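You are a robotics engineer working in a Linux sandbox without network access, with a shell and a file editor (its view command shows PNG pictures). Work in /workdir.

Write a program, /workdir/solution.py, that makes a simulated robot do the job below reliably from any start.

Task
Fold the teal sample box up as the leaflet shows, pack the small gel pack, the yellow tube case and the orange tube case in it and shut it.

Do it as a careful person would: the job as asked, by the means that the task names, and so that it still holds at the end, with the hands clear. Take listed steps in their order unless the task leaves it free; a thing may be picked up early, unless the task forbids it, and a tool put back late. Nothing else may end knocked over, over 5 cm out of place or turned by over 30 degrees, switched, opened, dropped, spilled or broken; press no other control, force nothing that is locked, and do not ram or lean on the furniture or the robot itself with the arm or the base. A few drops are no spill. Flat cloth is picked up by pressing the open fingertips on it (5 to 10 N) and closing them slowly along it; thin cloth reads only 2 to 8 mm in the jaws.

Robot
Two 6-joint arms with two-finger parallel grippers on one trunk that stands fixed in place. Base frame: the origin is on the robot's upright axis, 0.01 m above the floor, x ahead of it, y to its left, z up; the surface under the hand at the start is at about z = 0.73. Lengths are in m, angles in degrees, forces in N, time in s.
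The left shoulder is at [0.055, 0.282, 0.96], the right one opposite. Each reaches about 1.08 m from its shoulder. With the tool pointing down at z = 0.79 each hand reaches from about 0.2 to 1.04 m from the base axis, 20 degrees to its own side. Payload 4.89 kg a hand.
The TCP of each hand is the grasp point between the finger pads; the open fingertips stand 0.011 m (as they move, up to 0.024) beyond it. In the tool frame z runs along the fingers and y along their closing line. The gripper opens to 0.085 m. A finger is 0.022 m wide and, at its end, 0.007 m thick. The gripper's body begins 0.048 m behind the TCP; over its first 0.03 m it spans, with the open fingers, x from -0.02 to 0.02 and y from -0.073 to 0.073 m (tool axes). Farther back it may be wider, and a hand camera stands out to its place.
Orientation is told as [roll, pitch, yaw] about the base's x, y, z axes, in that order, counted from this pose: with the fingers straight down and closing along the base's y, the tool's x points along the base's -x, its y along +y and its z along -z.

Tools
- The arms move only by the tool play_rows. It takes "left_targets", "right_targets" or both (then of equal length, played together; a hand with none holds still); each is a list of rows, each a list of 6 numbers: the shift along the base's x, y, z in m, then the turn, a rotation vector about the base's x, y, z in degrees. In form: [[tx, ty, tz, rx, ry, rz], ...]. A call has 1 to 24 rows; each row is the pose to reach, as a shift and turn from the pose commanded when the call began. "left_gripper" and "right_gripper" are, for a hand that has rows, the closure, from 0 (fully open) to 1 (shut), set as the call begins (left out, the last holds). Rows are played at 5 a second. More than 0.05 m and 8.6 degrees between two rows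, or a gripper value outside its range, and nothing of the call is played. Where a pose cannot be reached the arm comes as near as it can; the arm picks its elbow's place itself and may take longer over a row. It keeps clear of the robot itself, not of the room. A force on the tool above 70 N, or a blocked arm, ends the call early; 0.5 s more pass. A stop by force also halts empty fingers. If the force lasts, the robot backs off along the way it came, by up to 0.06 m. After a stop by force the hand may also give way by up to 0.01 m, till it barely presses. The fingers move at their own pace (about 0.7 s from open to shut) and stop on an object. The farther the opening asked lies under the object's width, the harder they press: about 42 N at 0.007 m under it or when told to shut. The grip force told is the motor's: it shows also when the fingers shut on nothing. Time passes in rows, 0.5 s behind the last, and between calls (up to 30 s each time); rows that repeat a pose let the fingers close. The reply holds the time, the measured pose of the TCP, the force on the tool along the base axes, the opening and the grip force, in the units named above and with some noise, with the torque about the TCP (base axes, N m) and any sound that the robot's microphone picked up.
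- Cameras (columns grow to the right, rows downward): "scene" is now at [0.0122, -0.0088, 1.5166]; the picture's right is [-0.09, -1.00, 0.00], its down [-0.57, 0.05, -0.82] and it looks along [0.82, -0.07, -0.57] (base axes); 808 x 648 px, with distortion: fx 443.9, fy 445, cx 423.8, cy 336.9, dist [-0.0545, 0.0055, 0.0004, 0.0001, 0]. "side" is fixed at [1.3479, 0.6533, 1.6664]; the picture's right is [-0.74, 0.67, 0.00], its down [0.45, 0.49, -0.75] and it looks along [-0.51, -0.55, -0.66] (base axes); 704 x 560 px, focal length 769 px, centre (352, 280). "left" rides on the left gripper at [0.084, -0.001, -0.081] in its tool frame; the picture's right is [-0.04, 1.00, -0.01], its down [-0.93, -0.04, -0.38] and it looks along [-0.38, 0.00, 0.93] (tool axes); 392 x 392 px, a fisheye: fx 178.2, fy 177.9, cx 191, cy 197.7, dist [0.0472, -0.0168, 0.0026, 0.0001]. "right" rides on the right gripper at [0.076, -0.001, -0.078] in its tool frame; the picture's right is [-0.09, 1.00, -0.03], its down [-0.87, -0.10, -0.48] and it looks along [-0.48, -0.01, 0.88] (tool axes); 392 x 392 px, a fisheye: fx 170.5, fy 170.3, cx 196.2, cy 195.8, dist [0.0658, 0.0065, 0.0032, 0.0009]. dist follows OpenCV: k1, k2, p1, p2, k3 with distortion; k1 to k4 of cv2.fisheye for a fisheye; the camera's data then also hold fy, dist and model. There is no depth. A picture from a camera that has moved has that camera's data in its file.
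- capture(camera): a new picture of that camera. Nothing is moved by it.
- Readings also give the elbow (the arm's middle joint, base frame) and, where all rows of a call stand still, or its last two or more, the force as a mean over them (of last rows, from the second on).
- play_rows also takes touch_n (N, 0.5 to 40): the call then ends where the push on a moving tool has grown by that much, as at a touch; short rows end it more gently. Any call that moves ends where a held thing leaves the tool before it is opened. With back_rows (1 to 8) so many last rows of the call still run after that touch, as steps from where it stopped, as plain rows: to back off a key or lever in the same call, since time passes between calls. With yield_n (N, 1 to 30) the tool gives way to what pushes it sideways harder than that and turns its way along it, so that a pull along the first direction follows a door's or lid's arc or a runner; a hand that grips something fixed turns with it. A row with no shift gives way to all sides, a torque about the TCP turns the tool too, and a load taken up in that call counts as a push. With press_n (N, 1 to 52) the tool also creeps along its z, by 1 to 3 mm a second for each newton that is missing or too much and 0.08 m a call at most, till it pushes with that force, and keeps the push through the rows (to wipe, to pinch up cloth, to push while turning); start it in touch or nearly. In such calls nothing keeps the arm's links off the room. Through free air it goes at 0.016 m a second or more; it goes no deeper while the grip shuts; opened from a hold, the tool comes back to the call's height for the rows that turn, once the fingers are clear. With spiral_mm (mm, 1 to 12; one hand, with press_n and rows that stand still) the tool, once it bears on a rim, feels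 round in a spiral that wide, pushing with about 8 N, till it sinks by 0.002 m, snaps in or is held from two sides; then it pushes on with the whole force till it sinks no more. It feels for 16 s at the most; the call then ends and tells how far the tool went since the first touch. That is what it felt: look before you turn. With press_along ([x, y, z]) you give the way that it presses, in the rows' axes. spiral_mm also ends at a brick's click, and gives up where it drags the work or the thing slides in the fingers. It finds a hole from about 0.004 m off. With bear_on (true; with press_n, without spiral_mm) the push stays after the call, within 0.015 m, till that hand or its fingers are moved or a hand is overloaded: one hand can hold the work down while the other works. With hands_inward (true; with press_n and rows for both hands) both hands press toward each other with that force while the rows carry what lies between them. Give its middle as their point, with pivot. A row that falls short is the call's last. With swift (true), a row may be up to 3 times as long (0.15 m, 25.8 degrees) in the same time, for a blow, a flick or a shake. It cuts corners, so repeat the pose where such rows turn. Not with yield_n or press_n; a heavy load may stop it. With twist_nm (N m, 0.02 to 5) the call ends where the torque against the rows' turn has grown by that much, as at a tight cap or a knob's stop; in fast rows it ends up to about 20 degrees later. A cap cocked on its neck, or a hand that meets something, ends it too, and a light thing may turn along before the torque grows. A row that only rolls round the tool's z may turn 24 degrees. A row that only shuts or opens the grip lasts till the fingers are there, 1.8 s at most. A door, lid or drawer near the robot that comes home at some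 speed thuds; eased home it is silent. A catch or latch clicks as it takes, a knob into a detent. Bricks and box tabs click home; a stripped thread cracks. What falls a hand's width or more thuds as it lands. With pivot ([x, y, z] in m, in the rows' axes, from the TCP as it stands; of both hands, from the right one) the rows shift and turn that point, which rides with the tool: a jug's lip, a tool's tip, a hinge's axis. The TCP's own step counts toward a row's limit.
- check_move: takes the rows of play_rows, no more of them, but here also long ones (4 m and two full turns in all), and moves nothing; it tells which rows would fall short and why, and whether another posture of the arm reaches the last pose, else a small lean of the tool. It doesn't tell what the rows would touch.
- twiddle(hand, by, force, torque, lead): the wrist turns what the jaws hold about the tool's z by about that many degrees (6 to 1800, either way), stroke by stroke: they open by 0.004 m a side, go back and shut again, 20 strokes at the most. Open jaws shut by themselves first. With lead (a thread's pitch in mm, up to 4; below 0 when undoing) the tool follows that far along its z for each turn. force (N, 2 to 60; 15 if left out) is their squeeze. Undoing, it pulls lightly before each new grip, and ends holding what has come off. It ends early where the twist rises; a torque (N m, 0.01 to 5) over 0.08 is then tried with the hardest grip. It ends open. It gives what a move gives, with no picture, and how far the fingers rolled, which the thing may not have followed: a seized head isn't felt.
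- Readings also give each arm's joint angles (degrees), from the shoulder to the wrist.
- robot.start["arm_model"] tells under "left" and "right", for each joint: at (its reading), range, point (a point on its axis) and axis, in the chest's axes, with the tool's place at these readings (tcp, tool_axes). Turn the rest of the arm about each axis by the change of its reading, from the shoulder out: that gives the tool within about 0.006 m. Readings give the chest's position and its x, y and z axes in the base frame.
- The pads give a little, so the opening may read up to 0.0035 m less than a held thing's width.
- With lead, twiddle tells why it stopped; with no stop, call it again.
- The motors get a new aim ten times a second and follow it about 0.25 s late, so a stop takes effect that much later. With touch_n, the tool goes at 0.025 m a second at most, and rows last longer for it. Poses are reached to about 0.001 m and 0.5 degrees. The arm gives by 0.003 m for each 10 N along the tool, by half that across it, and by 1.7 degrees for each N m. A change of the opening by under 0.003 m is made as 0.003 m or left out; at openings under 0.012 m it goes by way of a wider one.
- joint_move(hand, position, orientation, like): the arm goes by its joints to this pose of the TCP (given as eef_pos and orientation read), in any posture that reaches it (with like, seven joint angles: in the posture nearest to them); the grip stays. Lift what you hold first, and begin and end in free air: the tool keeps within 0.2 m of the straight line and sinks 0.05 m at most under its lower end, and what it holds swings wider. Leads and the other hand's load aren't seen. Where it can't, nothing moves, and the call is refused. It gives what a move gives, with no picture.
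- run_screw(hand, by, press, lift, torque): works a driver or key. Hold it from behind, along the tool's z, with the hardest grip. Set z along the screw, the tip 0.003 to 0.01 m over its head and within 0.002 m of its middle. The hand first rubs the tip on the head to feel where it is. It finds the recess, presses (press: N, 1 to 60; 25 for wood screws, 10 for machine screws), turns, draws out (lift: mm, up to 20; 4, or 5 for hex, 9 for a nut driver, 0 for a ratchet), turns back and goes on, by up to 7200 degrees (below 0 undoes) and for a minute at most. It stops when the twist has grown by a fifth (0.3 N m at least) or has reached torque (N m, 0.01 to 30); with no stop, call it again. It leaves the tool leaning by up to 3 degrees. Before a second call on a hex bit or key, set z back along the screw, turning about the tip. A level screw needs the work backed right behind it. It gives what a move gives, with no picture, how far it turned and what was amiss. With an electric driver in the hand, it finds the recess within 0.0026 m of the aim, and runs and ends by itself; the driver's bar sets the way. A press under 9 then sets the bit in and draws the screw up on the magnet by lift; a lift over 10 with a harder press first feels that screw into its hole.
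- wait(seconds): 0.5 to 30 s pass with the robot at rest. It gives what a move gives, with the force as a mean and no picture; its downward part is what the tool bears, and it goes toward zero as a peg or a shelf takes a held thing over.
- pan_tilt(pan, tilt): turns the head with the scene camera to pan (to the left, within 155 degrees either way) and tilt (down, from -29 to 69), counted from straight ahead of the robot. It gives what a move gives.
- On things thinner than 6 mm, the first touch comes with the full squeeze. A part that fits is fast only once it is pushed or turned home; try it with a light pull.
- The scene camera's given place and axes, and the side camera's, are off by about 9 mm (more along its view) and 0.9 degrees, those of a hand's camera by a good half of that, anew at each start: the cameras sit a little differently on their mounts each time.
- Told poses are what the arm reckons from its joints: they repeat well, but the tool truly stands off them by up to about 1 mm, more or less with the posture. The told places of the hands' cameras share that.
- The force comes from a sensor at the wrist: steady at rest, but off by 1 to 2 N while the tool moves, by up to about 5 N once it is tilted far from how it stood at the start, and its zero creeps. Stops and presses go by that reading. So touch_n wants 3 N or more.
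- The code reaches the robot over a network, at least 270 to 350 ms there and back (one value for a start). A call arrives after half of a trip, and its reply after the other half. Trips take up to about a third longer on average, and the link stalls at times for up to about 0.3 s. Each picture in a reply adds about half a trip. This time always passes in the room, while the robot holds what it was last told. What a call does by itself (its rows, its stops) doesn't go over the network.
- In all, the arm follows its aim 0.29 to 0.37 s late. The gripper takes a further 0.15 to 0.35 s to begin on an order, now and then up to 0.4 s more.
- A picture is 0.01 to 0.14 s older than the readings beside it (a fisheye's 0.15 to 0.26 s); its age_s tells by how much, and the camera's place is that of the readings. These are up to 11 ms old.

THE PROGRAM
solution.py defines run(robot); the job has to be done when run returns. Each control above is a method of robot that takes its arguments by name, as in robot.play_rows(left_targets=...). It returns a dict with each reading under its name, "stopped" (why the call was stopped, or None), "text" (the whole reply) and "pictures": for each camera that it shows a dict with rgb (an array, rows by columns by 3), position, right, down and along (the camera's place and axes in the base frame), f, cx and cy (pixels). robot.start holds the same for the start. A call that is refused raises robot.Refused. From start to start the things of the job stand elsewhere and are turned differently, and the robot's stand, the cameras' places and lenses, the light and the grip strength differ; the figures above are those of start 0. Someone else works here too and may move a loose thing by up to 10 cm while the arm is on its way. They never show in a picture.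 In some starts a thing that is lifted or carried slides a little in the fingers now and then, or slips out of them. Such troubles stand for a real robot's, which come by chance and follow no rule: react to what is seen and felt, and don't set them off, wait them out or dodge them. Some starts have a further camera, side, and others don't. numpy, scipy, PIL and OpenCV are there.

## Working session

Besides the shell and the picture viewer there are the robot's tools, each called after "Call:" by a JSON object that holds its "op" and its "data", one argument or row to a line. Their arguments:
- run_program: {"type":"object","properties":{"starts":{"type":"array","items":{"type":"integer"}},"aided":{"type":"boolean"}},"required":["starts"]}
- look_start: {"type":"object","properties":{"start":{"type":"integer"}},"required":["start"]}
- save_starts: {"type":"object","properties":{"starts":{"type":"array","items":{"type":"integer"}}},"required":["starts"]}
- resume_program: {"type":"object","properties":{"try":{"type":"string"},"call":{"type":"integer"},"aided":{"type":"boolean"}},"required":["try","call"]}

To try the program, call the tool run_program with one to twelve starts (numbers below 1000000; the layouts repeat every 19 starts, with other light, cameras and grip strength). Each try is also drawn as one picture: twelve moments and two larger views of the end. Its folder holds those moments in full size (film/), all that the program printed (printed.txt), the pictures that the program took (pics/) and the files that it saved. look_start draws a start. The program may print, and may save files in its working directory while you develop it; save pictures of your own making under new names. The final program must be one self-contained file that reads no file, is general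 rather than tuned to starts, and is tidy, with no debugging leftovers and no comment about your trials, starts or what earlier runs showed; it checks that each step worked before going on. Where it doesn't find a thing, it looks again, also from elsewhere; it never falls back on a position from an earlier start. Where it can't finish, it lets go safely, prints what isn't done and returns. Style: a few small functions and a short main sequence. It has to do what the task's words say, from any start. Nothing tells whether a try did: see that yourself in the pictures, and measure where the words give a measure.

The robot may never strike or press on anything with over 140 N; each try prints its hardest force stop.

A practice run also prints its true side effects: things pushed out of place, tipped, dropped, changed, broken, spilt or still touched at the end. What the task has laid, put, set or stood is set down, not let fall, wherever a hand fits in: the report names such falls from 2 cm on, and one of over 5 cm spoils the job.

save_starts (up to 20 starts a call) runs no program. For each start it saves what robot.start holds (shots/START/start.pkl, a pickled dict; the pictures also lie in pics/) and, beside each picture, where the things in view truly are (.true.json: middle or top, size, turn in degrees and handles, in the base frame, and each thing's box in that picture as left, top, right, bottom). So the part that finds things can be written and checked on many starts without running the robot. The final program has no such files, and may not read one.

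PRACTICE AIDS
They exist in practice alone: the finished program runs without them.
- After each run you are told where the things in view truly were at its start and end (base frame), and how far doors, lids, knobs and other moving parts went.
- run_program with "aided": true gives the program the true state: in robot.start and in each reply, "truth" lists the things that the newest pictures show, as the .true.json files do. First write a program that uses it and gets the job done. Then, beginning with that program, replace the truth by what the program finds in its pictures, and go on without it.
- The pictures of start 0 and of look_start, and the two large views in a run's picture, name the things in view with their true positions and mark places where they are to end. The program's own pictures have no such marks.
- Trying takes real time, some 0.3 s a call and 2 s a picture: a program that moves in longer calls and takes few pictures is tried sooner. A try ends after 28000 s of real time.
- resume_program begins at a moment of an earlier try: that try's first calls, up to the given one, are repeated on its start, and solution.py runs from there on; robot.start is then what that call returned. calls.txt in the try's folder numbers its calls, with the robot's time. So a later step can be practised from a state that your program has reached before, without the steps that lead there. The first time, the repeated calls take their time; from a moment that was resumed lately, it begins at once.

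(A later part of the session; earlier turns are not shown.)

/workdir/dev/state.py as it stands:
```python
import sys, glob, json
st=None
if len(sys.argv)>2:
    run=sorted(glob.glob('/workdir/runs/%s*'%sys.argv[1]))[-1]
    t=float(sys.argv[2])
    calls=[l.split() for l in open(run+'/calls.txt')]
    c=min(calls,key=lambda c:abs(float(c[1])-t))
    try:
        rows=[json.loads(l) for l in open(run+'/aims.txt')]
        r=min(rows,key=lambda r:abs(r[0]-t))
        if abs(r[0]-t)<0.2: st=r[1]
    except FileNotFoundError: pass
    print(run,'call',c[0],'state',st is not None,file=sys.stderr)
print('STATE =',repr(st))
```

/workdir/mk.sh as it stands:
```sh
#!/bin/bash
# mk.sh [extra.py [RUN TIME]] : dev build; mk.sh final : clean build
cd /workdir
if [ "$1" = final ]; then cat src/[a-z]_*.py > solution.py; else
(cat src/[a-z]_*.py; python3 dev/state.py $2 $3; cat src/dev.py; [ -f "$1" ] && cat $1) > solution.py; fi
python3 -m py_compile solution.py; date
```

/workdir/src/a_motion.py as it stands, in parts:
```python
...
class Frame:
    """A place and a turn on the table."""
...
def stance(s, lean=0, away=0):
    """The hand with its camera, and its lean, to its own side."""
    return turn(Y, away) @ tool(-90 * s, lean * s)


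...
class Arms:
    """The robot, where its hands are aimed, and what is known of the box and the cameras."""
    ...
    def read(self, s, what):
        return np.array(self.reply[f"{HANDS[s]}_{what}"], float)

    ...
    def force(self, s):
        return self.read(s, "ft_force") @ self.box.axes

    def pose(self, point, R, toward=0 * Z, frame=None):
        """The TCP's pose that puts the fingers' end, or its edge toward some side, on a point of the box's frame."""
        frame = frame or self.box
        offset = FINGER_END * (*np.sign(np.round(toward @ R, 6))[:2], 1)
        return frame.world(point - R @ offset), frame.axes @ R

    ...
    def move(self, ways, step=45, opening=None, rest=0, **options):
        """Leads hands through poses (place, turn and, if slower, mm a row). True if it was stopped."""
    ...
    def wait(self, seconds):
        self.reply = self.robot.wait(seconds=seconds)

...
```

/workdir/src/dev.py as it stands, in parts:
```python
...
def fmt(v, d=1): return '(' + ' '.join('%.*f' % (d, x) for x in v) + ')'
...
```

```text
truly, parts that move: teal sample box left front ear turns from 90 (shut) to 0 (open) degrees: -0 at the start, -39.2 to 127.6 on the way, 89.6 at the end; teal sample box left side turns from 90 (shut) to 0 (open) degrees: 0 at the start, 0 to 149.2 on the way, 90.3 at the end; teal sample box right front ear turns from 90 (shut) to 0 (open) degrees: -0 at the start, -45 to 127.5 on the way, 89.6 at the end; teal sample box inner wall turns from 90 (shut) to 0 (open) degrees: 0 at the start, -0.9 to 109.4 on the way, 91.6 at the end; teal sample box wall top turns from 90 (shut) to 0 (open) degrees: -0 at the start, -0 to 98.3 on the way, 87.5 at the end; teal sample box right side turns from 90 (shut) to 0 (open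) degrees: 0 at the start, 0 to 150.7 on the way, 89.9 at the end; teal sample box front wall turns from 90 (shut) to 0 (open) degrees: -0 at the start, -0 to 90.6 on the way, 89.3 at the end; teal sample box left back ear turns from 90 (shut) to 0 (open) degrees: 0 at the start, -39.1 to 167.3 on the way, 89.4 at the end

start 44: the program ran to its end; ended at 694 s after 329 calls; force stops 0; side effects: none; picture: runs/054_start44/film.png
truly, at the start (base frame, m): teal sample box middle [0.667, -0.001, 0.738], turned -108.0 degrees; small gel pack middle [0.591, 0.182, 0.745]; teal sample box inside top [0.669, -0.001, 0.739], turned -108.0 degrees; yellow tube case middle [0.734, -0.244, 0.746], turned 29.0 degrees; orange tube case middle [0.605, -0.233, 0.746], turned -72.0 degrees; teal sample box left front ear middle [0.619, 0.134, 0.738], turned to -0.0 degrees (shut 90.0, open 0.0); teal sample box inner wall middle [0.538, 0.04, 0.738], turned to 0.0 degrees (shut 90.0, open 0.0); teal sample box wall top middle [0.562, 0.033, 0.738], turned to -0.0 degrees (shut 90.0, open 0.0); teal sample box front wall middle [0.587, 0.025, 0.738], turned to -0.0 degrees (shut 90.0, open 0.0); teal sample box left side middle [0.702, 0.108, 0.738], turned to 0.0 degrees (shut 90.0, open 0.0); teal sample box right side middle [0.633, -0.11, 0.738], turned to 0.0 degrees (shut 90.0, open 0.0); teal sample box right front ear middle [0.55, -0.083, 0.738], turned to -0.0 degrees (shut 90.0, open 0.0); teal sample box right back ear middle [0.712, -0.135, 0.738], turned to 0.0 degrees (shut 90.0, open 0.0); teal sample box left back ear middle [0.781, 0.082, 0.738], turned to 0.0 degrees (shut 90.0, open 0.0); teal sample box right lid wing middle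 [0.794, -0.15, 0.738], turned to 0.0 degrees (shut 90.0, open 0.0); teal sample box back wall middle [0.747, -0.026, 0.738], turned to -0.0 degrees (shut 90.0, open 0.0)
truly, at the end (base frame, m): teal sample box middle [0.605, 0.02, 0.738], turned -109.0 degrees; small gel pack middle [0.629, 0.07, 0.748]; teal sample box inside top [0.607, 0.02, 0.739], turned -109.0 degrees; yellow tube case middle [0.593, -0.036, 0.749], turned -108.0 degrees; orange tube case middle [0.61, 0.016, 0.749], turned -108.0 degrees; teal lab t-shirt middle [0.788, 0.459, 0.782], its own corners (two of the hem, then the upper outer ends) [[0.818, 0.561, 0.738], [0.804, 0.528, 0.738], [0.737, 0.551, 0.767], [0.751, 0.551, 0.74]], the middle of its top edge [0.773, 0.399, 0.815], 12% lying open; teal sample box left front ear middle [0.57, 0.098, 0.76], turned to 89.6 degrees (shut 90.0, open 0.0); teal sample box left side middle [0.634, 0.107, 0.761], turned to 90.3 degrees (shut 90.0, open 0.0); teal sample box left lid wing middle [0.636, 0.099, 0.768], turned to 97.3 degrees (shut 90.0, open 0.0); teal sample box right side middle [0.576, -0.067, 0.761], turned to 90.3 degrees (shut 90.0, open 0.0); teal sample box right lid wing middle [0.582, -0.062, 0.768], turned to 97.2 degrees (shut 90.0, open 0.0); teal sample box wall top middle [0.55, 0.039, 0.783], turned to 85.1 degrees (shut 90.0, open 0.0); teal sample box front wall middle [0.546, 0.04, 0.761], turned to 89.4 degrees (shut 90.0, open 0.0); teal sample box lid flap middle [0.557, 0.036, 0.767], turned to 87.7 degrees (shut 90.0, open 0.0); teal sample box inner wall middle [0.553, 0.037, 0.761], turned to 94.0 degrees (shut 90.0, open 0.0); teal sample box right back ear middle [0.639, -0.061, 0.76], turned to 89.4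 degrees (shut 90.0, open 0.0)
truly, parts that move: teal sample box left front ear turns from 90 (shut) to 0 (open) degrees: -0 at the start, -35.3 to 127.5 on the way, 89.6 at the end; teal sample box inner wall turns from 90 (shut) to 0 (open) degrees: 0 at the start, -0.8 to 109.2 on the way, 94 at the end; teal sample box wall top turns from 90 (shut) to 0 (open) degrees: -0 at the start, -0 to 98.7 on the way, 85.1 at the end; teal sample box front wall turns from 90 (shut) to 0 (open) degrees: -0 at the start, -0 to 90.6 on the way, 89.4 at the end; teal sample box left side turns from 90 (shut) to 0 (open) degrees: 0 at the start, 0 to 148.3 on the way, 90.3 at the end; teal sample box right side turns from 90 (shut) to 0 (open) degrees: 0 at the start, 0 to 148.9 on the way, 90.3 at the end; teal sample box right front ear turns from 90 (shut) to 0 (open) degrees: -0 at the start, -37.9 to 127.3 on the way, 89.6 at the end; teal sample box right back ear turns from 90 (shut) to 0 (open) degrees: 0 at the start, -37.8 to 165.7 on the way, 89.4 at the end

start 45: the program ran to its end; ended at 661 s after 316 calls; force stops 0; side effects: none; picture: runs/054_start45/film.png
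truly, at the start (base frame, m): teal sample box middle [0.758, -0.122, 0.736], turned -102.0 degrees; small gel pack middle [0.684, 0.132, 0.743]; teal sample box inside top [0.76, -0.123, 0.737], turned -102.0 degrees; yellow tube case middle [0.776, -0.345, 0.744], turned 175.0 degrees; orange tube case middle [0.558, -0.349, 0.744], turned -172.0 degrees; teal sample box left front ear middle [0.697, 0.007, 0.736], turned to -0.0 degrees (shut 90.0, open 0.0); teal sample box inner wall middle [0.626, -0.094, 0.736], turned to 0.0 degrees (shut 90.0, open 0.0); teal sample box wall top middle [0.651, -0.1, 0.736], turned to -0.0 degrees (shut 90.0, open 0.0); teal sample box right front ear middle [0.65, -0.216, 0.736], turned to -0.0 degrees (shut 90.0, open 0.0); teal sample box right side middle [0.735, -0.234, 0.736], turned to 0.0 degrees (shut 90.0, open 0.0); teal sample box front wall middle [0.676, -0.105, 0.736], turned to -0.0 degrees (shut 90.0, open 0.0); teal sample box left side middle [0.782, -0.011, 0.736], turned to 0.0 degrees (shut 90.0, open 0.0); teal sample box right back ear middle [0.817, -0.251, 0.736], turned to 0.0 degrees (shut 90.0, open 0.0)
truly, at the end (base frame, m): teal sample box middle [0.692, -0.107, 0.736], turned -103.0 degrees; small gel pack middle [0.709, -0.055, 0.747]; teal sample box inside top [0.694, -0.107, 0.737], turned -103.0 degrees; yellow tube case middle [0.685, -0.164, 0.747], turned 77.0 degrees; orange tube case middle [0.696, -0.11, 0.747], turned 77.0 degrees; teal sample box right side middle [0.672, -0.196, 0.759], turned to 89.8 degrees (shut 90.0, open 0.0); teal sample box right front ear middle [0.622, -0.156, 0.759], turned to 89.6 degrees (shut 90.0, open 0.0); teal sample box right lid wing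 middle [0.678, -0.191, 0.765], turned to 97.2 degrees (shut 90.0, open 0.0); teal sample box wall top middle [0.635, -0.094, 0.781], turned to 82.0 degrees (shut 90.0, open 0.0); teal sample box right back ear middle [0.735, -0.184, 0.758], turned to 89.4 degrees (shut 90.0, open 0.0); teal sample box lid flap middle [0.643, -0.096, 0.764], turned to 87.1 degrees (shut 90.0, open 0.0); teal sample box front wall middle [0.632, -0.093, 0.759], turned to 89.4 degrees (shut 90.0, open 0.0); teal sample box inner wall middle [0.639, -0.095, 0.76], turned to 97.0 degrees (shut 90.0, open 0.0); teal sample box lid middle [0.699, -0.108, 0.781], turned to 92.3 degrees (shut 90.0, open 0.0)
truly, parts that move: teal sample box left front ear turns from 90 (shut) to 0 (open) degrees: -0 at the start, -28 to 126.3 on the way, 89.6 at the end; teal sample box inner wall turns from 90 (shut) to 0 (open) degrees: 0 at the start, -0.8 to 108.8 on the way, 97 at the end; teal sample box wall top turns from 90 (shut) to 0 (open) degrees: -0 at the start, -0 to 98.4 on the way, 82 at the end; teal sample box right front ear turns from 90 (shut) to 0 (open) degrees: -0 at the start, -40.6 to 127.7 on the way, 89.6 at the end; teal sample box right side turns from 90 (shut) to 0 (open) degrees: 0 at the start, 0 to 149.6 on the way, 89.8 at the end; teal sample box front wall turns from 90 (shut) to 0 (open) degrees: -0 at the start, -0 to 90.8 on the way, 89.4 at the end; teal sample box left side turns from 90 (shut) to 0 (open) degrees: 0 at the start, 0 to 146.6 on the way, 90.3 at the end; teal sample box right back ear turns from 90 (shut) to 0 (open) degrees: 0 at the start, -40.5 to 166.5 on the way, 89.4 at the end

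start 46: the program ran to its end; ended at 575 s after 296 calls; force stops 0; side effects: none; picture: runs/054_start46/film.png
truly, at the start (base frame, m): teal sample box middle [0.621, 0.009, 0.747], turned -74.0 degrees; small gel pack middle [0.606, 0.213, 0.756]; teal sample box inside top [0.623, 0.01, 0.749], turned -74.0 degrees; yellow tube case middle [0.596, -0.227, 0.757], turned 145.0 degrees; orange tube case middle [0.748, -0.214, 0.757], turned -24.0 degrees; teal sample box left back ear middle [0.67, 0.142, 0.747], turned to 0.0 degrees (shut 90.0, open 0.0); teal sample box left lid wing middle [0.752, 0.155, 0.747], turned to 0.0 degrees (shut 90.0, open 0.0); teal sample box left side middle [0.589, 0.119, 0.747], turned to 0.0 degrees (shut 90.0, open 0.0); teal sample box right side middle [0.653, -0.1, 0.747], turned to 0.0 degrees (shut 90.0, open 0.0); teal sample box right front ear middle [0.569, -0.124, 0.747], turned to -0.0 degrees (shut 90.0, open 0.0); teal lab t-shirt middle [0.814, 0.458, 0.792], its own corners (two of the hem, then the upper outer ends) [[0.851, 0.557, 0.748], [0.835, 0.526, 0.747], [0.769, 0.553, 0.777], [0.783, 0.552, 0.75]], the middle of its top edge [0.795, 0.399, 0.825], 12% lying open; teal sample box right back ear middle [0.733, -0.077, 0.747], turned to 0.0 degrees (shut 90.0, open 0.0); teal sample box left front ear middle [0.506, 0.095, 0.747], turned to -0.0 degrees (shut 90.0, open 0.0); teal sample box back wall middle [0.702, 0.033, 0.747], turned to -0.0 degrees (shut 90.0, open 0.0); teal sample box lid middle [0.778, 0.055, 0.747], turned to -0.0 degrees (shut 90.0, open 0.0); teal sample box right lid wing middle [0.809, -0.044, 0.747], turned to 0.0 degrees (shut 90.0, open 0.0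)
truly, at the end (base frame, m): teal sample box middle [0.555, -0.011, 0.747], turned -74.0 degrees; small gel pack middle [0.543, 0.042, 0.759]; teal sample box inside top [0.557, -0.01, 0.749], turned -74.0 degrees; yellow tube case middle [0.575, -0.064, 0.76], turned 107.0 degrees; orange tube case middle [0.56, -0.013, 0.76], turned -74.0 degrees; teal sample box right front ear middle [0.517, -0.088, 0.77], turned to 89.6 degrees (shut 90.0, open 0.0); teal sample box right side middle [0.581, -0.099, 0.77], turned to 90.0 degrees (shut 90.0, open 0.0); teal sample box right lid wing middle [0.583, -0.091, 0.78], turned to 96.9 degrees (shut 90.0, open 0.0); teal sample box left side middle [0.529, 0.077, 0.77], turned to 89.7 degrees (shut 90.0, open 0.0); teal sample box left lid wing middle [0.535, 0.072, 0.78], turned to 96.9 degrees (shut 90.0, open 0.0); teal lab t-shirt middle [0.814, 0.458, 0.792], its own corners (two of the hem, then the upper outer ends) [[0.851, 0.557, 0.748], [0.835, 0.526, 0.747], [0.769, 0.553, 0.777], [0.783, 0.552, 0.75]], the middle of its top edge [0.795, 0.399, 0.825], 12% lying open; teal sample box left back ear middle [0.592, 0.069, 0.77], turned to 89.3 degrees (shut 90.0, open 0.0); teal sample box wall top middle [0.499, -0.027, 0.793], turned to 85.8 degrees (shut 90.0, open 0.0); teal sample box left front ear middle [0.481, 0.033, 0.77], turned to 89.6 degrees (shut 90.0, open 0.0); teal sample box lid flap middle [0.507, -0.025, 0.781], turned to 89.2 degrees (shut 90.0, open 0.0); teal sample box front wall middle [0.496, -0.028, 0.77], turned to 89.3 degrees (shut 90.0, open 0.0)
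truly, parts that move: teal sample box left back ear turns from 90 (shut) to 0 (open) degrees: 0 at the start, -41.8 to 167 on the way, 89.3 at the end; teal sample box left lid wing turns from 90 (shut) to 0 (open) degrees: 0 at the start, 0 to 172 on the way, 96.9 at the end; teal sample box left side turns from 90 (shut) to 0 (open) degrees: 0 at the start, 0 to 149.9 on the way, 89.7 at the end; teal sample box right side turns from 90 (shut) to 0 (open) degrees: 0 at the start, 0 to 151.7 on the way, 90 at the end; teal sample box right front ear turns from 90 (shut) to 0 (open) degrees: -0 at the start, -48.7 to 125.6 on the way, 89.6 at the end; teal sample box right back ear turns from 90 (shut) to 0 (open) degrees: 0 at the start, -48.7 to 166.5 on the way, 89.4 at the end; teal sample box left front ear turns from 90 (shut) to 0 (open) degrees: -0 at the start, -41.9 to 127.3 on the way, 89.6 at the end; teal sample box back wall turns from 90 (shut) to 0 (open) degrees: -0 at the start, -0.2 to 90.6 on the way, 86.9 at the end

start 47: the program ran to its end; ended at 587 s after 296 calls; force stops 0; side effects: none; picture: runs/054_start47/film.png
truly, at the start (base frame, m): teal sample box middle [0.724, -0.017, 0.751], turned -98.0 degrees; small gel pack middle [0.699, 0.193, 0.759]; teal sample box inside top [0.726, -0.018, 0.753], turned -98.0 degrees; yellow tube case middle [0.786, -0.283, 0.759], turned 149.0 degrees; orange tube case middle [0.671, -0.264, 0.759], turned -149.0 degrees; teal sample box right back ear middle [0.79, -0.142, 0.751], turned to 0.0 degrees (shut 90.0, open 0.0); teal sample box right side middle [0.708, -0.13, 0.751], turned to 0.0 degrees (shut 90.0, open 0.0); teal sample box right front ear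 middle [0.622, -0.118, 0.751], turned to -0.0 degrees (shut 90.0, open 0.0); teal sample box right lid wing middle [0.873, -0.144, 0.751], turned to 0.0 degrees (shut 90.0, open 0.0); teal sample box left front ear middle [0.655, 0.108, 0.751], turned to -0.0 degrees (shut 90.0, open 0.0); teal sample box inner wall middle [0.59, 0.002, 0.751], turned to 0.0 degrees (shut 90.0, open 0.0); teal sample box wall top middle [0.615, -0.001, 0.751], turned to -0.0 degrees (shut 90.0, open 0.0); teal sample box front wall middle [0.641, -0.005, 0.751], turned to -0.0 degrees (shut 90.0, open 0.0); teal sample box back wall middle [0.807, -0.03, 0.751], turned to -0.0 degrees (shut 90.0, open 0.0); teal sample box left side middle [0.741, 0.096, 0.751], turned to 0.0 degrees (shut 90.0, open 0.0); teal sample box lid middle [0.886, -0.041, 0.751], turned to -0.0 degrees (shut 90.0, open 0.0)
truly, at the end (base frame, m): teal sample box middle [0.658, -0.006, 0.751], turned -99.0 degrees; small gel pack middle [0.671, 0.046, 0.762]; teal sample box inside top [0.66, -0.006, 0.753], turned -99.0 degrees; yellow tube case middle [0.654, -0.064, 0.762], turned 80.0 degrees; orange tube case middle [0.663, -0.012, 0.762], turned 81.0 degrees; teal sample box right side middle [0.644, -0.096, 0.774], turned to 89.8 degrees (shut 90.0, open 0.0); teal sample box right lid wing middle [0.649, -0.091, 0.779], turned to 96.5 degrees (shut 90.0, open 0.0); teal sample box right front ear middle [0.59, -0.059, 0.774], turned to 89.6 degrees (shut 90.0, open 0.0); teal sample box left front ear middle [0.61, 0.066, 0.774], turned to 89.6 degrees (shut 90.0, open 0.0); teal sample box left side middle [0.672, 0.085, 0.774], turned to 90.2 degrees (shut 90.0, open 0.0); teal sample box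 left lid wing middle [0.676, 0.078, 0.779], turned to 96.5 degrees (shut 90.0, open 0.0); teal sample box right back ear middle [0.705, -0.08, 0.774], turned to 89.4 degrees (shut 90.0, open 0.0)
truly, parts that move: teal sample box right back ear turns from 90 (shut) to 0 (open) degrees: 0 at the start, -47.5 to 166.6 on the way, 89.4 at the end; teal sample box right side turns from 90 (shut) to 0 (open) degrees: 0 at the start, 0 to 151.4 on the way, 89.8 at the end; teal sample box right front ear turns from 90 (shut) to 0 (open) degrees: -0 at the start, -47.5 to 127.2 on the way, 89.6 at the end; teal sample box right lid wing turns from 90 (shut) to 0 (open) degrees: 0 at the start, 0 to 172 on the way, 96.5 at the end; teal sample box left front ear turns from 90 (shut) to 0 (open) degrees: -0 at the start, -28.6 to 126.4 on the way, 89.6 at the end; teal sample box inner wall turns from 90 (shut) to 0 (open) degrees: 0 at the start, -1.3 to 109.4 on the way, 91.9 at the end; teal sample box wall top turns from 90 (shut) to 0 (open) degrees: -0 at the start, -0 to 98.5 on the way, 87.2 at the end; teal sample box front wall turns from 90 (shut) to 0 (open) degrees: -0 at the start, -0 to 90.6 on the way, 89.3 at the end

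start 48: the program ran to its end; ended at 626 s after 332 calls; force stops 0; side effects: none; picture: runs/054_start48/film.png
truly, at the start (base frame, m): teal sample box middle [0.701, 0.041, 0.746], turned -85.0 degrees; small gel pack middle [0.664, 0.206, 0.754]; teal sample box inside top [0.703, 0.041, 0.747], turned -85.0 degrees; yellow tube case middle [0.536, -0.187, 0.755], turned 157.0 degrees; orange tube case middle [0.767, -0.227, 0.755], turned -80.0 degrees; teal lab t-shirt middle [0.892, 0.445, 0.79], its own corners (two of the hem, then the upper outer ends) [[0.94, 0.54, 0.746], [0.921, 0.51, 0.746], [0.859, 0.544, 0.775], [0.872, 0.542, 0.748]], the middle of its top edge [0.867, 0.388, 0.823], 12% lying open; teal sample box left side middle [0.692, 0.155, 0.746], turned to 0.0 degrees (shut 90.0, open 0.0); teal sample box left back ear middle [0.775, 0.162, 0.746], turned to 0.0 degrees (shut 90.0, open 0.0); teal sample box right front ear middle [0.624, -0.08, 0.746], turned to -0.0 degrees (shut 90.0, open 0.0); teal sample box left front ear middle [0.605, 0.148, 0.746], turned to -0.0 degrees (shut 90.0, open 0.0); teal sample box left lid wing middle [0.858, 0.158, 0.746], turned to 0.0 degrees (shut 90.0, open 0.0); teal sample box right side middle [0.711, -0.073, 0.746], turned to 0.0 degrees (shut 90.0, open 0.0); teal sample box inner wall middle [0.566, 0.03, 0.746], turned to 0.0 degrees (shut 90.0, open 0.0); teal sample box wall top middle [0.591, 0.032, 0.746], turned to -0.0 degrees (shut 90.0, open 0.0); teal sample box front wall middle [0.617, 0.034, 0.746], turned to -0.0 degrees (shut 90.0, open 0.0); teal sample box back wall middle [0.785, 0.048, 0.746], turned to -0.0 degrees (shut 90.0, open 0.0)
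truly, at the end (base frame, m): teal sample box middle [0.633, 0.035, 0.746], turned -84.0 degrees; small gel pack middle [0.633, 0.09, 0.758]; teal sample box inside top [0.635, 0.035, 0.747], turned -84.0 degrees; yellow tube case middle [0.643, -0.02, 0.758], turned 95.0 degrees; orange tube case middle [0.637, 0.035, 0.758], turned -84.0 degrees; teal sample box left side middle [0.625, 0.126, 0.769], turned to 89.8 degrees (shut 90.0, open 0.0); teal sample box left lid wing middle [0.63, 0.12, 0.774], turned to 96.7 degrees (shut 90.0, open 0.0); teal sample box left front ear middle [0.569, 0.092, 0.769], turned to 89.6 degrees (shut 90.0, open 0.0); teal sample box left back ear middle [0.685, 0.106, 0.768], turned to 89.4 degrees (shut 90.0, open 0.0); teal sample box wall top middle [0.575, 0.029, 0.791], turned to 87.0 degrees (shut 90.0, open 0.0); teal sample box right side middle [0.642, -0.056, 0.769], turned to 90.4 degrees (shut 90.0, open 0.0); teal sample box right front ear middle [0.581, -0.033, 0.768], turned to 89.6 degrees (shut 90.0, open 0.0); teal sample box front wall middle [0.572, 0.029, 0.769], turned to 89.3 degrees (shut 90.0, open 0.0); teal sample box lid flap middle [0.583, 0.03, 0.771], turned to 86.0 degrees (shut 90.0, open 0.0); teal sample box inner wall middle [0.579, 0.029, 0.769], turned to 92.1 degrees (shut 90.0, open 0.0); teal sample box right lid wing middle [0.646, -0.049, 0.774], turned to 96.7 degrees (shut 90.0, open 0.0)
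truly, parts that move: teal sample box left side turns from 90 (shut) to 0 (open) degrees: 0 at the start, 0 to 149.9 on the way, 89.8 at the end; teal sample box left back ear turns from 90 (shut) to 0 (open) degrees: 0 at the start, -42 to 168.2 on the way, 89.4 at the end; teal sample box right front ear turns from 90 (shut) to 0 (open) degrees: -0 at the start, -33.8 to 125.2 on the way, 89.6 at the end; teal sample box left front ear turns from 90 (shut) to 0 (open) degrees: -0 at the start, -42 to 126.9 on the way, 89.6 at the end; teal sample box left lid wing turns from 90 (shut) to 0 (open) degrees: 0 at the start, 0 to 172 on the way, 96.7 at the end; teal sample box right side turns from 90 (shut) to 0 (open) degrees: 0 at the start, 0 to 148 on the way, 90.4 at the end; teal sample box inner wall turns from 90 (shut) to 0 (open) degrees: 0 at the start, -1.6 to 109 on the way, 92.1 at the end; teal sample box wall top turns from 90 (shut) to 0 (open) degrees: -0 at the start, -0 to 98.4 on the way, 87 at the end

start 49: the program ran to its end; ended at 159 s after 83 calls; force stops 0; side effects: none; picture: runs/054_start49/film.png
truly, at the start (base frame, m): teal sample box middle [0.657, 0.036, 0.736], turned -111.0 degrees; small gel pack middle [0.616, 0.276, 0.744]; teal sample box inside top [0.659, 0.035, 0.737], turned -111.0 degrees; yellow tube case middle [0.667, -0.175, 0.744], turned -117.0 degrees; orange tube case middle [0.824, -0.179, 0.744], turned -91.0 degrees; teal sample box left side middle [0.698, 0.143, 0.736], turned to 0.0 degrees (shut 90.0, open 0.0); teal sample box left front ear middle [0.617, 0.173, 0.736], turned to -0.0 degrees (shut 90.0, open 0.0); teal sample box left back ear middle [0.776, 0.113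, 0.736], turned to 0.0 degrees (shut 90.0, open 0.0); teal sample box front wall middle [0.579, 0.066, 0.736], turned to -0.0 degrees (shut 90.0, open 0.0); teal sample box wall top middle [0.554, 0.075, 0.736], turned to -0.0 degrees (shut 90.0, open 0.0); teal sample box right lid wing middle [0.776, -0.119, 0.736], turned to 0.0 degrees (shut 90.0, open 0.0); teal sample box left lid wing middle [0.849, 0.074, 0.736], turned to 0.0 degrees (shut 90.0, open 0.0); teal sample box inner wall middle [0.531, 0.084, 0.736], turned to 0.0 degrees (shut 90.0, open 0.0); teal sample box back wall middle [0.736, 0.006, 0.736], turned to -0.0 degrees (shut 90.0, open 0.0); teal sample box right back ear middle [0.695, -0.1, 0.736], turned to 0.0 degrees (shut 90.0, open 0.0); teal lab t-shirt middle [0.814, 0.513, 0.78], its own corners (two of the hem, then the upper outer ends) [[0.844, 0.615, 0.736], [0.83, 0.582, 0.736], [0.763, 0.605, 0.765], [0.777, 0.605, 0.738]], the middle of its top edge [0.799, 0.453, 0.813], 12% lying open
truly, at the end (base frame, m): teal sample box middle [0.657, 0.038, 0.736], turned -111.0 degrees; small gel pack middle [0.616, 0.276, 0.744]; teal sample box inside top [0.658, 0.037, 0.737], turned -111.0 degrees; yellow tube case middle [0.667, -0.175, 0.744], turned -117.0 degrees; orange tube case middle [0.824, -0.179, 0.744], turned -91.0 degrees; teal sample box left front ear middle [0.612, 0.162, 0.758], turned to -16.9 degrees (shut 90.0, open 0.0); teal sample box inner wall middle [0.53, 0.085, 0.736], turned to -0.0 degrees (shut 90.0, open 0.0); teal lab t-shirt middle [0.814, 0.513, 0.78], its own corners (two of the hem, then the upper outer ends) [[0.844, 0.615, 0.736], [0.83, 0.582, 0.736], [0.763, 0.605, 0.765], [0.777, 0.605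, 0.738]], the middle of its top edge [0.799, 0.453, 0.813], 12% lying open; teal sample box left side middle [0.689, 0.124, 0.758], turned to 87.4 degrees (shut 90.0, open 0.0); teal sample box wall top middle [0.553, 0.076, 0.736], turned to -0.0 degrees (shut 90.0, open 0.0); teal sample box front wall middle [0.578, 0.067, 0.736], turned to 0.0 degrees (shut 90.0, open 0.0); teal sample box right side middle [0.624, -0.05, 0.758], turned to 83.4 degrees (shut 90.0, open 0.0); teal sample box right back ear middle [0.697, -0.087, 0.757], turned to -20.1 degrees (shut 90.0, open 0.0)
truly, parts that move: teal sample box left side turns from 90 (shut) to 0 (open) degrees: 0 at the start, 0 to 148.5 on the way, 87.4 at the end; teal sample box left front ear turns from 90 (shut) to 0 (open) degrees: -0 at the start, -36 to -0 on the way, -16.9 at the end; teal sample box left back ear turns from 90 (shut) to 0 (open) degrees: 0 at the start, -36 to 0 on the way, -16.8 at the end; teal sample box front wall turns from 90 (shut) to 0 (open) degrees: -0 at the start, -0 to -0 on the way, 0 at the end; teal sample box wall top turns from 90 (shut) to 0 (open) degrees: -0 at the start, -0 to -0 on the way, -0 at the end; teal sample box right lid wing turns from 90 (shut) to 0 (open) degrees: 0 at the start, 0 to 0 on the way, 0 at the end; teal sample box left lid wing turns from 90 (shut) to 0 (open) degrees: 0 at the start, 0 to 0 on the way, 0 at the end; teal sample box inner wall turns from 90 (shut) to 0 (open) degrees: 0 at the start, 0 to 0 on the way, -0 at the end
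Stopped in fold_box: an ear does not turn in.
Not done: folding the box, packing it, shutting it.
```

```bash
cd /workdir; grep -A70 -m1 'crease' runs/054_start49/log.txt | tail -32 | cut -c1-170; echo; for s in 38 39 40 41 42 43 44 45 46 47 48; do echo -n "$s: "; grep -A1 'fold_ear/felt' runs/054_start$s/log.txt | grep ' felt' | tr -d '\n' | sed 's/ *felt//g'; echo; done; echo; tail -22 runs/054_start46/log.txt | cut -c1-170
```

```text
 82.4 fold_sides/rise R(-1 -7 77) F(0.2 1.1 -0.9) box(1 -2 2) y0 t0 
 84.5 look_from_aside R(-0 -160 100) F(0.8 0.3 -0.6)  
      fit True 33+21/55 0+0/0 27+17/44 moved (0.1 -1.4 -0.2) ERR (-1.1 0.7 -0.5 -0.3)
 88.3 lift_edge R(1 -155 -0) F(0.2 1.2 5.8) box(1 -1 2) y0 t0 
 90.0 lift_edge R(1 -147 0) F(-0.9 -20.7 10.1) box(2 0 2) y0 t0 
 92.2 lift_edge R(1 -125 38) F(-2.0 -15.5 15.4) box(1 2 2) y0 t0 RS56
 95.1 lift_edge/felt R(0 -151 23) F(0.5 0.3 0.1) box(2 2 2) y0 t0 RS28
      felt (3.37 15.22 -15.30)
106.4 crease R(0 -70 20) F(-1.5 -4.1 8.1) box(1 3 2) y0 t0 RS150 RFE-41 RBE-41
110.2 crease/felt R(-0 -137 35) F(0.2 0.4 -0.5)  RS88 RFE-20 RBE-20
      felt (1.72 4.73 -8.20)
112.9 crease R(0 -137 75) F(0.5 0.7 0.1)  
114.5 look_from_aside R(-0 -160 100) F(0.0 0.2 0.4)  
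      fit True 35+22/59 0+0/0 27+15/42 moved (0.3 3.3 0.1) ERR (-0.9 0.8 -0.5 -0.2)
119.9 fold_ear R(-69 -57 22) F(-0.7 -0.4 -0.2) box(1 0 2) y0 t0 RFE96
122.7 fold_ear/felt R(-97 -66 24) F(-0.3 0.5 -0.5) box(1 -1 2) y0 t0 RFE55
      felt (0.15 0.16 -1.00)
125.8 fold_ear/rise R(-97 -66 74) F(0.2 0.5 -0.6)  RFE52
127.9 look_from_aside R(-0 -160 100) F(0.2 0.9 -0.2)  
      fit True 35+18/53 0+0/0 27+17/44 moved (0.1 -0.5 -0.0) ERR (-1.2 0.4 -0.5 -0.4)
133.1 fold_ear R(-68 -57 21) F(-0.2 0.6 -0.9)  RFE96
135.8 fold_ear/felt R(-97 -66 24) F(0.3 0.3 -0.4)  RS85 RFE55
      felt (0.28 0.11 0.70)
138.9 fold_ear/rise R(-97 -65 75) F(0.4 -0.1 -0.2)  
141.1 look_from_aside R(-0 -160 100) F(0.1 0.0 -0.1)  
      fit True 35+21/57 0+0/0 27+17/44 moved (0.1 0.3 -0.0) ERR (-1.1 0.7 -0.5 -0.4)
146.2 fold_ear R(-69 -57 22) F(-0.6 1.0 -0.2)  RFE96
149.0 fold_ear/felt R(-98 -66 23) F(0.3 1.3 0.5)  RS83 RFE56
      felt (0.37 0.14 1.30)
152.1 fold_ear/rise R(-97 -66 74) F(0.7 0.7 -0.1)  
155.6 lift_hands L(-2 32 127) F(0.9 0.0 -0.9) R(-96 -66 194) F(-0.4 -0.1 -0.7) box(-1 -1 2) y0 t0 
159.0 park L(-296 274 226) F(-0.1 -0.5 -0.2) R(-10 -473 226) F(0.3 0.3 0.4)  

38:  (0.95 0.89 0.40) (-1.12 -0.00 -0.30) (0.71 -1.09 0.10) (-0.90 0.44 -0.20)
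39:  (0.82 -0.21 0.20) (-1.60 -0.82 -0.90) (1.41 -1.03 -0.30) (-1.79 -0.12 -0.30)
40:  (1.42 -0.44 0.60) (-1.34 0.38 -0.10) (1.30 -0.60 -0.30) (-1.46 -0.28 -0.40)
41:  (1.31 0.09 -0.30) (-1.42 -0.18 0.40) (0.51 1.36 0.30) (-0.84 0.68 -0.40)
42:  (1.33 0.14 -0.40) (-0.95 -0.39 -0.40) (1.67 0.51 0.20) (-1.60 0.09 -0.40)
43:  (1.01 -0.15 0.20) (-1.89 -0.29 -0.50) (1.44 -0.73 -0.50) (-0.82 0.36 -0.10)
44:  (1.36 0.33 0.70) (-1.10 0.17 0.50) (1.23 0.08 0.50) (-1.59 -0.61 -0.10)
45:  (1.36 -0.12 0.80) (-1.03 0.50 -0.20) (1.20 -0.36 0.00) (-1.45 0.10 -0.60)
46:  (0.59 0.24 -0.40) (-0.85 -0.06 -0.20) (1.03 0.32 0.10) (-1.26 -0.04 -0.70)
47:  (1.77 0.37 0.00) (-2.02 0.00 0.00) (1.10 0.06 -0.40) (-1.07 -0.26 -0.70)
48:  (0.82 0.23 -0.40) (-1.44 -0.37 -0.20) (0.35 0.57 -0.40) (0.40 -0.04 -0.90) (0.77 -0.37 -0.10) (-0.69 0.16 -0.20)

532.7 swing_lid L(73 15 135) F(-0.1 0.0 -0.2) box(1 0 3) y0 t1 LID7
535.8 swing_lid L(40 13 79) F(0.5 -1.9 3.1) box(1 0 2) y0 t0 LBE90 BW91 LID43
537.1 swing_lid/rise R(-50 -3 70) F(-1.4 -0.5 -0.5)  
538.4 swing_lid R(-101 -3 78) F(-1.6 -0.6 0.3) box(0 0 2) y0 t0 RBE90
539.6 tuck_flap R(-101 -3 118) F(-1.6 -0.7 -0.3) box(-1 0 2) y0 t0 
540.9 tuck_flap L(32 13 68) F(-0.0 -1.9 3.5) box(-2 0 2) y0 t0 LID58
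543.0 tuck_flap R(-74 0 91) F(-1.6 0.0 0.5)  FL58
544.0 tuck_flap L(32 13 67) F(-0.8 -0.8 1.9) R(-71 -0 85) F(-2.6 0.0 1.2)  LID60 FL68
545.1 tuck_flap L(32 13 66) F(1.0 -1.7 2.7) R(-66 1 80) F(-4.2 -1.4 1.0)  FL82
546.3 tuck_flap L(32 13 66) F(1.8 -2.6 4.1) R(-61 1 77) F(-5.2 0.3 0.3)  FL94
547.4 tuck_flap L(32 13 66) F(2.9 -2.1 5.7) R(-56 1 75) F(-6.1 -0.8 0.0)  FL107
548.5 tuck_flap L(32 13 66) F(3.0 -1.6 5.5) R(-51 1 74) F(-5.7 -0.5 0.1)  FL119
549.6 tuck_flap L(31 14 63) F(3.0 -1.6 4.2) R(-53 1 66) F(-5.1 -0.4 0.8)  LID66
550.7 tuck_flap L(30 14 61) F(2.4 -1.5 6.8) R(-54 1 59) F(-4.8 -0.8 0.6)  LID70
551.8 tuck_flap L(30 14 60) F(1.7 -0.9 7.7) R(-56 1 53) F(-4.0 -0.5 1.1)  BW89 LID74 FL115
553.1 tuck_flap R(-101 -2 79) F(-1.1 -0.6 0.3)  LID78 FL97
556.0 tuck_flap L(28 15 50) F(-0.4 -0.3 4.2)  LID90 FL90
557.5 shut_box/rise L(28 15 102) F(-1.4 0.1 0.1)  BW87
566.7 shut_box/felt L(29 14 54) F(-1.1 -0.2 -0.3)  
      felt (0.44 -0.64 -0.10)
570.6 lift_hands L(29 15 175) F(-1.9 -0.7 0.0) R(-101 -3 199) F(-1.6 -0.6 0.0)  
574.6 park L(37 416 215) F(-0.4 0.1 -0.2) R(-180 -354 216) F(-0.2 -0.0 0.2)  
```

```bash
cd /workdir && for d in runs/05[24]_*; do echo -n "${d:5}: "; grep -E 'tuck_flap|shut_box|lift_hands|felt' $d/log.txt | sed -n '/tuck_flap/,$p' | python3 -c "
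import sys,re
L=sys.stdin.read().splitlines()
if L:
  fl=[int(x) for l in L for x in re.findall(r'FL(\d+)',l)]
  k=[i for i,l in enumerate(L) if 'shut_box/rise' in l]
  print('FLmax',max(fl),'n',len(k),*[re.sub(r'box\(.*?\) y\S+ t\S+','',' '.join(l.split()[2:])) for l in L[k[-1]-1:k[-1]]],'|',*[x for l in L[k[-1]:] for x in re.findall(r'(?:LID|FL|BW)\d+',l)], L[k[-1]+2].split()[-1])
else: print()
"; done; for w in 'roll_front/felt' 'crease/felt' 'fold_back_wall/felt'; do echo $w; cat runs/05[124]_*/log.txt | grep -A1 "$w" | grep ' felt (' | tr -d '()' | awk -v w=$w '{printf "%.1f\n", w=="roll_front/felt" ? $2 : sqrt($2*$2+$3*$3+$4*$4)}' | sort -n | head -8 | tr '\n' ' '; echo; done; echo lift; cat runs/05[124]_*/log.txt | grep -A1 "lift_edge/felt" | grep ' felt (' | tr -d '()' | awk '{printf "%.1f\n", sqrt($2*$2+$3*$3+$4*$4)}' | sort -n | head -90 | tr '\n' ' '
```

```text
052_start21: FLmax 117 n 1 L(28 15 49) F(0.5 1.4 5.4)  LID93 FL87 | -0.20)
052_start22: 
052_start24: FLmax 117 n 1 R(27 -16 49) F(0.3 -1.7 4.3) LID91 FL89 | BW87 0.40)
052_start26: FLmax 112 n 1 R(27 -16 50) F(-1.9 -0.5 3.8) LID92 FL87 | 0.20)
052_start27: FLmax 110 n 1 L(28 16 49) F(1.3 -0.8 4.0) BW87 LID93 FL86 | 0.80)
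052_start28: FLmax 115 n 1 R(28 -15 50) F(0.1 1.7 3.3) LID92 FL88 | BW87 0.00)
052_start29: FLmax 119 n 1 L(28 16 49) F(0.3 0.2 5.2) LID92 FL88 | BW87 -0.60)
052_start31: FLmax 119 n 1 R(27 -16 50) F(1.5 1.2 1.4) LID91 FL88 | 1.00)
052_start34: FLmax 110 n 1 L(28 15 49) F(0.8 -0.2 3.3) LID93 FL87 | 0.60)
052_start35: FLmax 105 n 1 L(27 15 49) F(0.0 -0.2 3.8) BW87 LID93 FL86 | 0.60)
054_start38: FLmax 114 n 1 R(28 -15 49) F(0.4 2.2 4.3) LID92 FL87 | BW87 0.70)
054_start39: FLmax 122 n 1 R(28 -15 49) F(0.4 0.3 4.6) LID92 FL87 | BW87 0.20)
054_start40: FLmax 120 n 1 L(28 15 49) F(2.7 1.0 2.9) LID93 FL87 | 0.20)
054_start41: FLmax 94 n 1 L(27 14 49) F(0.9 1.1 2.4) BW87 LID93 FL87 | 0.50)
054_start42: FLmax 113 n 1 L(27 17 49) F(0.6 -1.7 5.7) LID91 FL89 | BW87 1.10)
054_start43: FLmax 120 n 1 R(28 -16 49) F(0.2 0.7 4.2) LID92 FL87 | BW87 0.60)
054_start44: FLmax 118 n 1 R(28 -15 49) F(0.0 0.3 3.5) LID92 FL88 | BW87 0.90)
054_start45: FLmax 114 n 1 R(28 -15 49) F(1.2 -0.4 4.8) LID92 FL88 | BW87 0.20)
054_start46: FLmax 119 n 1 L(28 15 50) F(-0.4 -0.3 4.2) LID90 FL90 | BW87 -0.10)
054_start47: FLmax 114 n 1 R(27 -16 49) F(-0.4 0.4 4.1) LID93 FL86 | 0.40)
054_start48: FLmax 121 n 1 L(27 16 48) F(0.2 0.3 3.4)  LID94 FL86 | 0.40)
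054_start49: 
roll_front/felt
1.2 1.2 1.3 1.6 1.7 1.7 1.7 1.8 
crease/felt
3.9 3.9 4.0 4.0 4.0 4.1 4.1 4.3 
fold_back_wall/felt
4.8 5.1 5.1 5.8 5.9 6.1 6.2 6.2 
lift
0.4 0.5 0.5 0.6 0.6 0.7 0.7 0.7 0.7 0.8 0.8 0.8 0.8 0.8 0.8 0.8 0.8 0.9 0.9 0.9 0.9 1.0 1.0 1.0 1.1 1.1 1.1 1.2 1.2 1.2 1.3 1.3 1.5 1.5 1.7 1.7 2.0 2.1 2.1 2.1 2.3 2.5 2.5 2.5 2.6 2.6 2.6 2.6 2.7 2.8 2.9 3.0 3.0 3.0 3.0 3.0 3.2 3.2 3.3 3.3 3.4 3.6 3.8 3.9 3.9 4.0 4.0 4.1 4.2 4.4 4.9 5.0 5.0 5.0 5.0 5.5 5.7 6.7 8.4 12.8 12.8 12.9 13.0 13.0 13.1 13.2 13.2 13.3 13.3 13.3 
```

```bash
cd /workdir && cat > tmp/x.py <<'E'
def run(robot):
    A = Arms(robot); A.box = Frame((657, 36, 790), -21); s = -1
    at = lambda u, v, z: A.pose((u, v, z), stance(s))
    for ps in [[(-97, -66, 24)], [(-69, -57, 24)], [(-97, -66, 24)], [(-69, -57, 24)], [(-40, -57, 24)], [(-69, -57, 24)], [(-69, -57, 80)], [(-69, -57, 24)], [(-75, -57, 24)], [(-81, -57, 24)], [(-87, -57, 24)], [(0, -160, 100), (-69, -57, 24)], [(-96, -135, 10), (-96, -95, 10), (-69, -57, 24)]]:
        A.move({s: [at(*p) for p in ps]}); out = []
        for w in (0.8, 0.8, 3):
            A.wait(w); out += [fmt(A.force(s))]
        print(ps[-1], *out)
E
./mk.sh tmp/x.py
```

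```text
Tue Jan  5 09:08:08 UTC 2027
```

Call:
{"op": "run_program", "data": {
  "starts": [49],
  "aided": true
}}

```text
start 49: the program ran to its end; ended at 110 s after 52 calls; force stops 0; side effects: none; picture: runs/055_start49/film.png
truly, at the start (base frame, m): teal sample box middle [0.657, 0.036, 0.736], turned -111.0 degrees; small gel pack middle [0.616, 0.276, 0.744]; teal sample box inside top [0.659, 0.035, 0.737], turned -111.0 degrees; yellow tube case middle [0.667, -0.175, 0.744], turned -117.0 degrees; orange tube case middle [0.824, -0.179, 0.744], turned -91.0 degrees; teal sample box left side middle [0.698, 0.143, 0.736], turned to 0.0 degrees (shut 90.0, open 0.0); teal sample box left front ear middle [0.617, 0.173, 0.736], turned to -0.0 degrees (shut 90.0, open 0.0); teal sample box left back ear middle [0.776, 0.113, 0.736], turned to 0.0 degrees (shut 90.0, open 0.0); teal sample box front wall middle [0.579, 0.066, 0.736], turned to -0.0 degrees (shut 90.0, open 0.0); teal sample box wall top middle [0.554, 0.075, 0.736], turned to -0.0 degrees (shut 90.0, open 0.0); teal sample box right lid wing middle [0.776, -0.119, 0.736], turned to 0.0 degrees (shut 90.0, open 0.0); teal sample box left lid wing middle [0.849, 0.074, 0.736], turned to 0.0 degrees (shut 90.0, open 0.0); teal sample box inner wall middle [0.531, 0.084, 0.736], turned to 0.0 degrees (shut 90.0, open 0.0); teal sample box back wall middle [0.736, 0.006, 0.736], turned to -0.0 degrees (shut 90.0, open 0.0); teal sample box right back ear middle [0.695, -0.1, 0.736], turned to 0.0 degrees (shut 90.0, open 0.0); teal lab t-shirt middle [0.814, 0.513, 0.78], its own corners (two of the hem, then the upper outer ends) [[0.844, 0.615, 0.736], [0.83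, 0.582, 0.736], [0.763, 0.605, 0.765], [0.777, 0.605, 0.738]], the middle of its top edge [0.799, 0.453, 0.813], 12% lying open
truly, at the end (base frame, m): teal sample box middle [0.657, 0.036, 0.736], turned -111.0 degrees; small gel pack middle [0.616, 0.276, 0.744]; teal sample box inside top [0.659, 0.035, 0.737], turned -111.0 degrees; yellow tube case middle [0.667, -0.175, 0.744], turned -117.0 degrees; orange tube case middle [0.824, -0.179, 0.744], turned -91.0 degrees; teal sample box right front ear middle [0.536, -0.04, 0.736], turned to -0.0 degrees (shut 90.0, open 0.0); teal sample box front wall middle [0.579, 0.066, 0.736], turned to -0.0 degrees (shut 90.0, open 0.0); teal sample box wall top middle [0.554, 0.075, 0.736], turned to -0.0 degrees (shut 90.0, open 0.0); teal sample box inner wall middle [0.531, 0.084, 0.736], turned to 0.0 degrees (shut 90.0, open 0.0); teal sample box right side middle [0.617, -0.071, 0.736], turned to 0.0 degrees (shut 90.0, open 0.0); teal sample box right back ear middle [0.695, -0.1, 0.736], turned to 0.0 degrees (shut 90.0, open 0.0); teal sample box back wall middle [0.736, 0.006, 0.736], turned to -0.0 degrees (shut 90.0, open 0.0); teal sample box left front ear middle [0.617, 0.173, 0.736], turned to -0.0 degrees (shut 90.0, open 0.0); teal sample box left side middle [0.698, 0.143, 0.736], turned to 0.0 degrees (shut 90.0, open 0.0); teal sample box left back ear middle [0.776, 0.113, 0.736], turned to 0.0 degrees (shut 90.0, open 0.0); teal sample box lid middle [0.81, -0.022, 0.736], turned to -0.0 degrees (shut 90.0, open 0.0)
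truly, parts that move: teal sample box left side turns from 90 (shut) to 0 (open) degrees: 0 at the start, 0 to 0 on the way, 0 at the end; teal sample box left front ear turns from 90 (shut) to 0 (open) degrees: -0 at the start, -0 to -0 on the way, -0 at the end; teal sample box left back ear turns from 90 (shut) to 0 (open) degrees: 0 at the start, 0 to 0 on the way, 0 at the end; teal sample box front wall turns from 90 (shut) to 0 (open) degrees: -0 at the start, -0 to -0 on the way, -0 at the end; teal sample box wall top turns from 90 (shut) to 0 (open) degrees: -0 at the start, -0 to -0 on the way, -0 at the end; teal sample box right lid wing turns from 90 (shut) to 0 (open) degrees: 0 at the start, 0 to 0 on the way, 0 at the end; teal sample box left lid wing turns from 90 (shut) to 0 (open) degrees: 0 at the start, 0 to 0 on the way, 0 at the end; teal sample box inner wall turns from 90 (shut) to 0 (open) degrees: 0 at the start, 0 to 0 on the way, 0 at the end
(-97, -66, 24) (0.8 1.0 0.7) (0.6 0.9 0.7) (0.8 0.8 0.6)
(-69, -57, 24) (-0.4 0.3 -0.5) (-0.0 0.1 0.0) (-0.1 -0.1 -0.1)
(-97, -66, 24) (0.4 0.5 0.0) (0.1 0.1 -0.2) (0.2 -0.0 -0.2)
(-69, -57, 24) (0.4 -0.0 -0.6) (0.4 0.1 -0.9) (0.3 0.3 -0.7)
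(-40, -57, 24) (-0.0 0.9 -0.4) (0.3 0.9 -0.2) (0.2 0.8 -0.2)
(-69, -57, 24) (-0.3 0.3 -0.2) (-0.3 0.3 -0.2) (-0.4 0.1 -0.4)
(-69, -57, 80) (0.1 0.4 -1.0) (0.3 0.4 -1.1) (-0.0 0.4 -0.8)
(-69, -57, 24) (-0.5 0.5 -0.5) (-0.5 0.1 -0.1) (-0.3 0.5 -0.4)
(-75, -57, 24) (1.4 0.2 -0.1) (1.3 0.4 -0.3) (1.4 0.1 -0.6)
(-81, -57, 24) (0.3 -0.7 -0.2) (0.5 -0.9 0.0) (0.5 -0.7 -0.2)
(-87, -57, 24) (0.2 0.2 -0.1) (0.1 0.1 -0.5) (-0.0 0.1 -0.3)
(-69, -57, 24) (0.2 -0.0 -0.1) (0.1 0.1 -0.4) (-0.2 -0.1 -0.7)
(-69, -57, 24) (-0.4 -0.0 -0.6) (-0.2 -0.4 -0.6) (-0.5 -0.1 -0.5)
```

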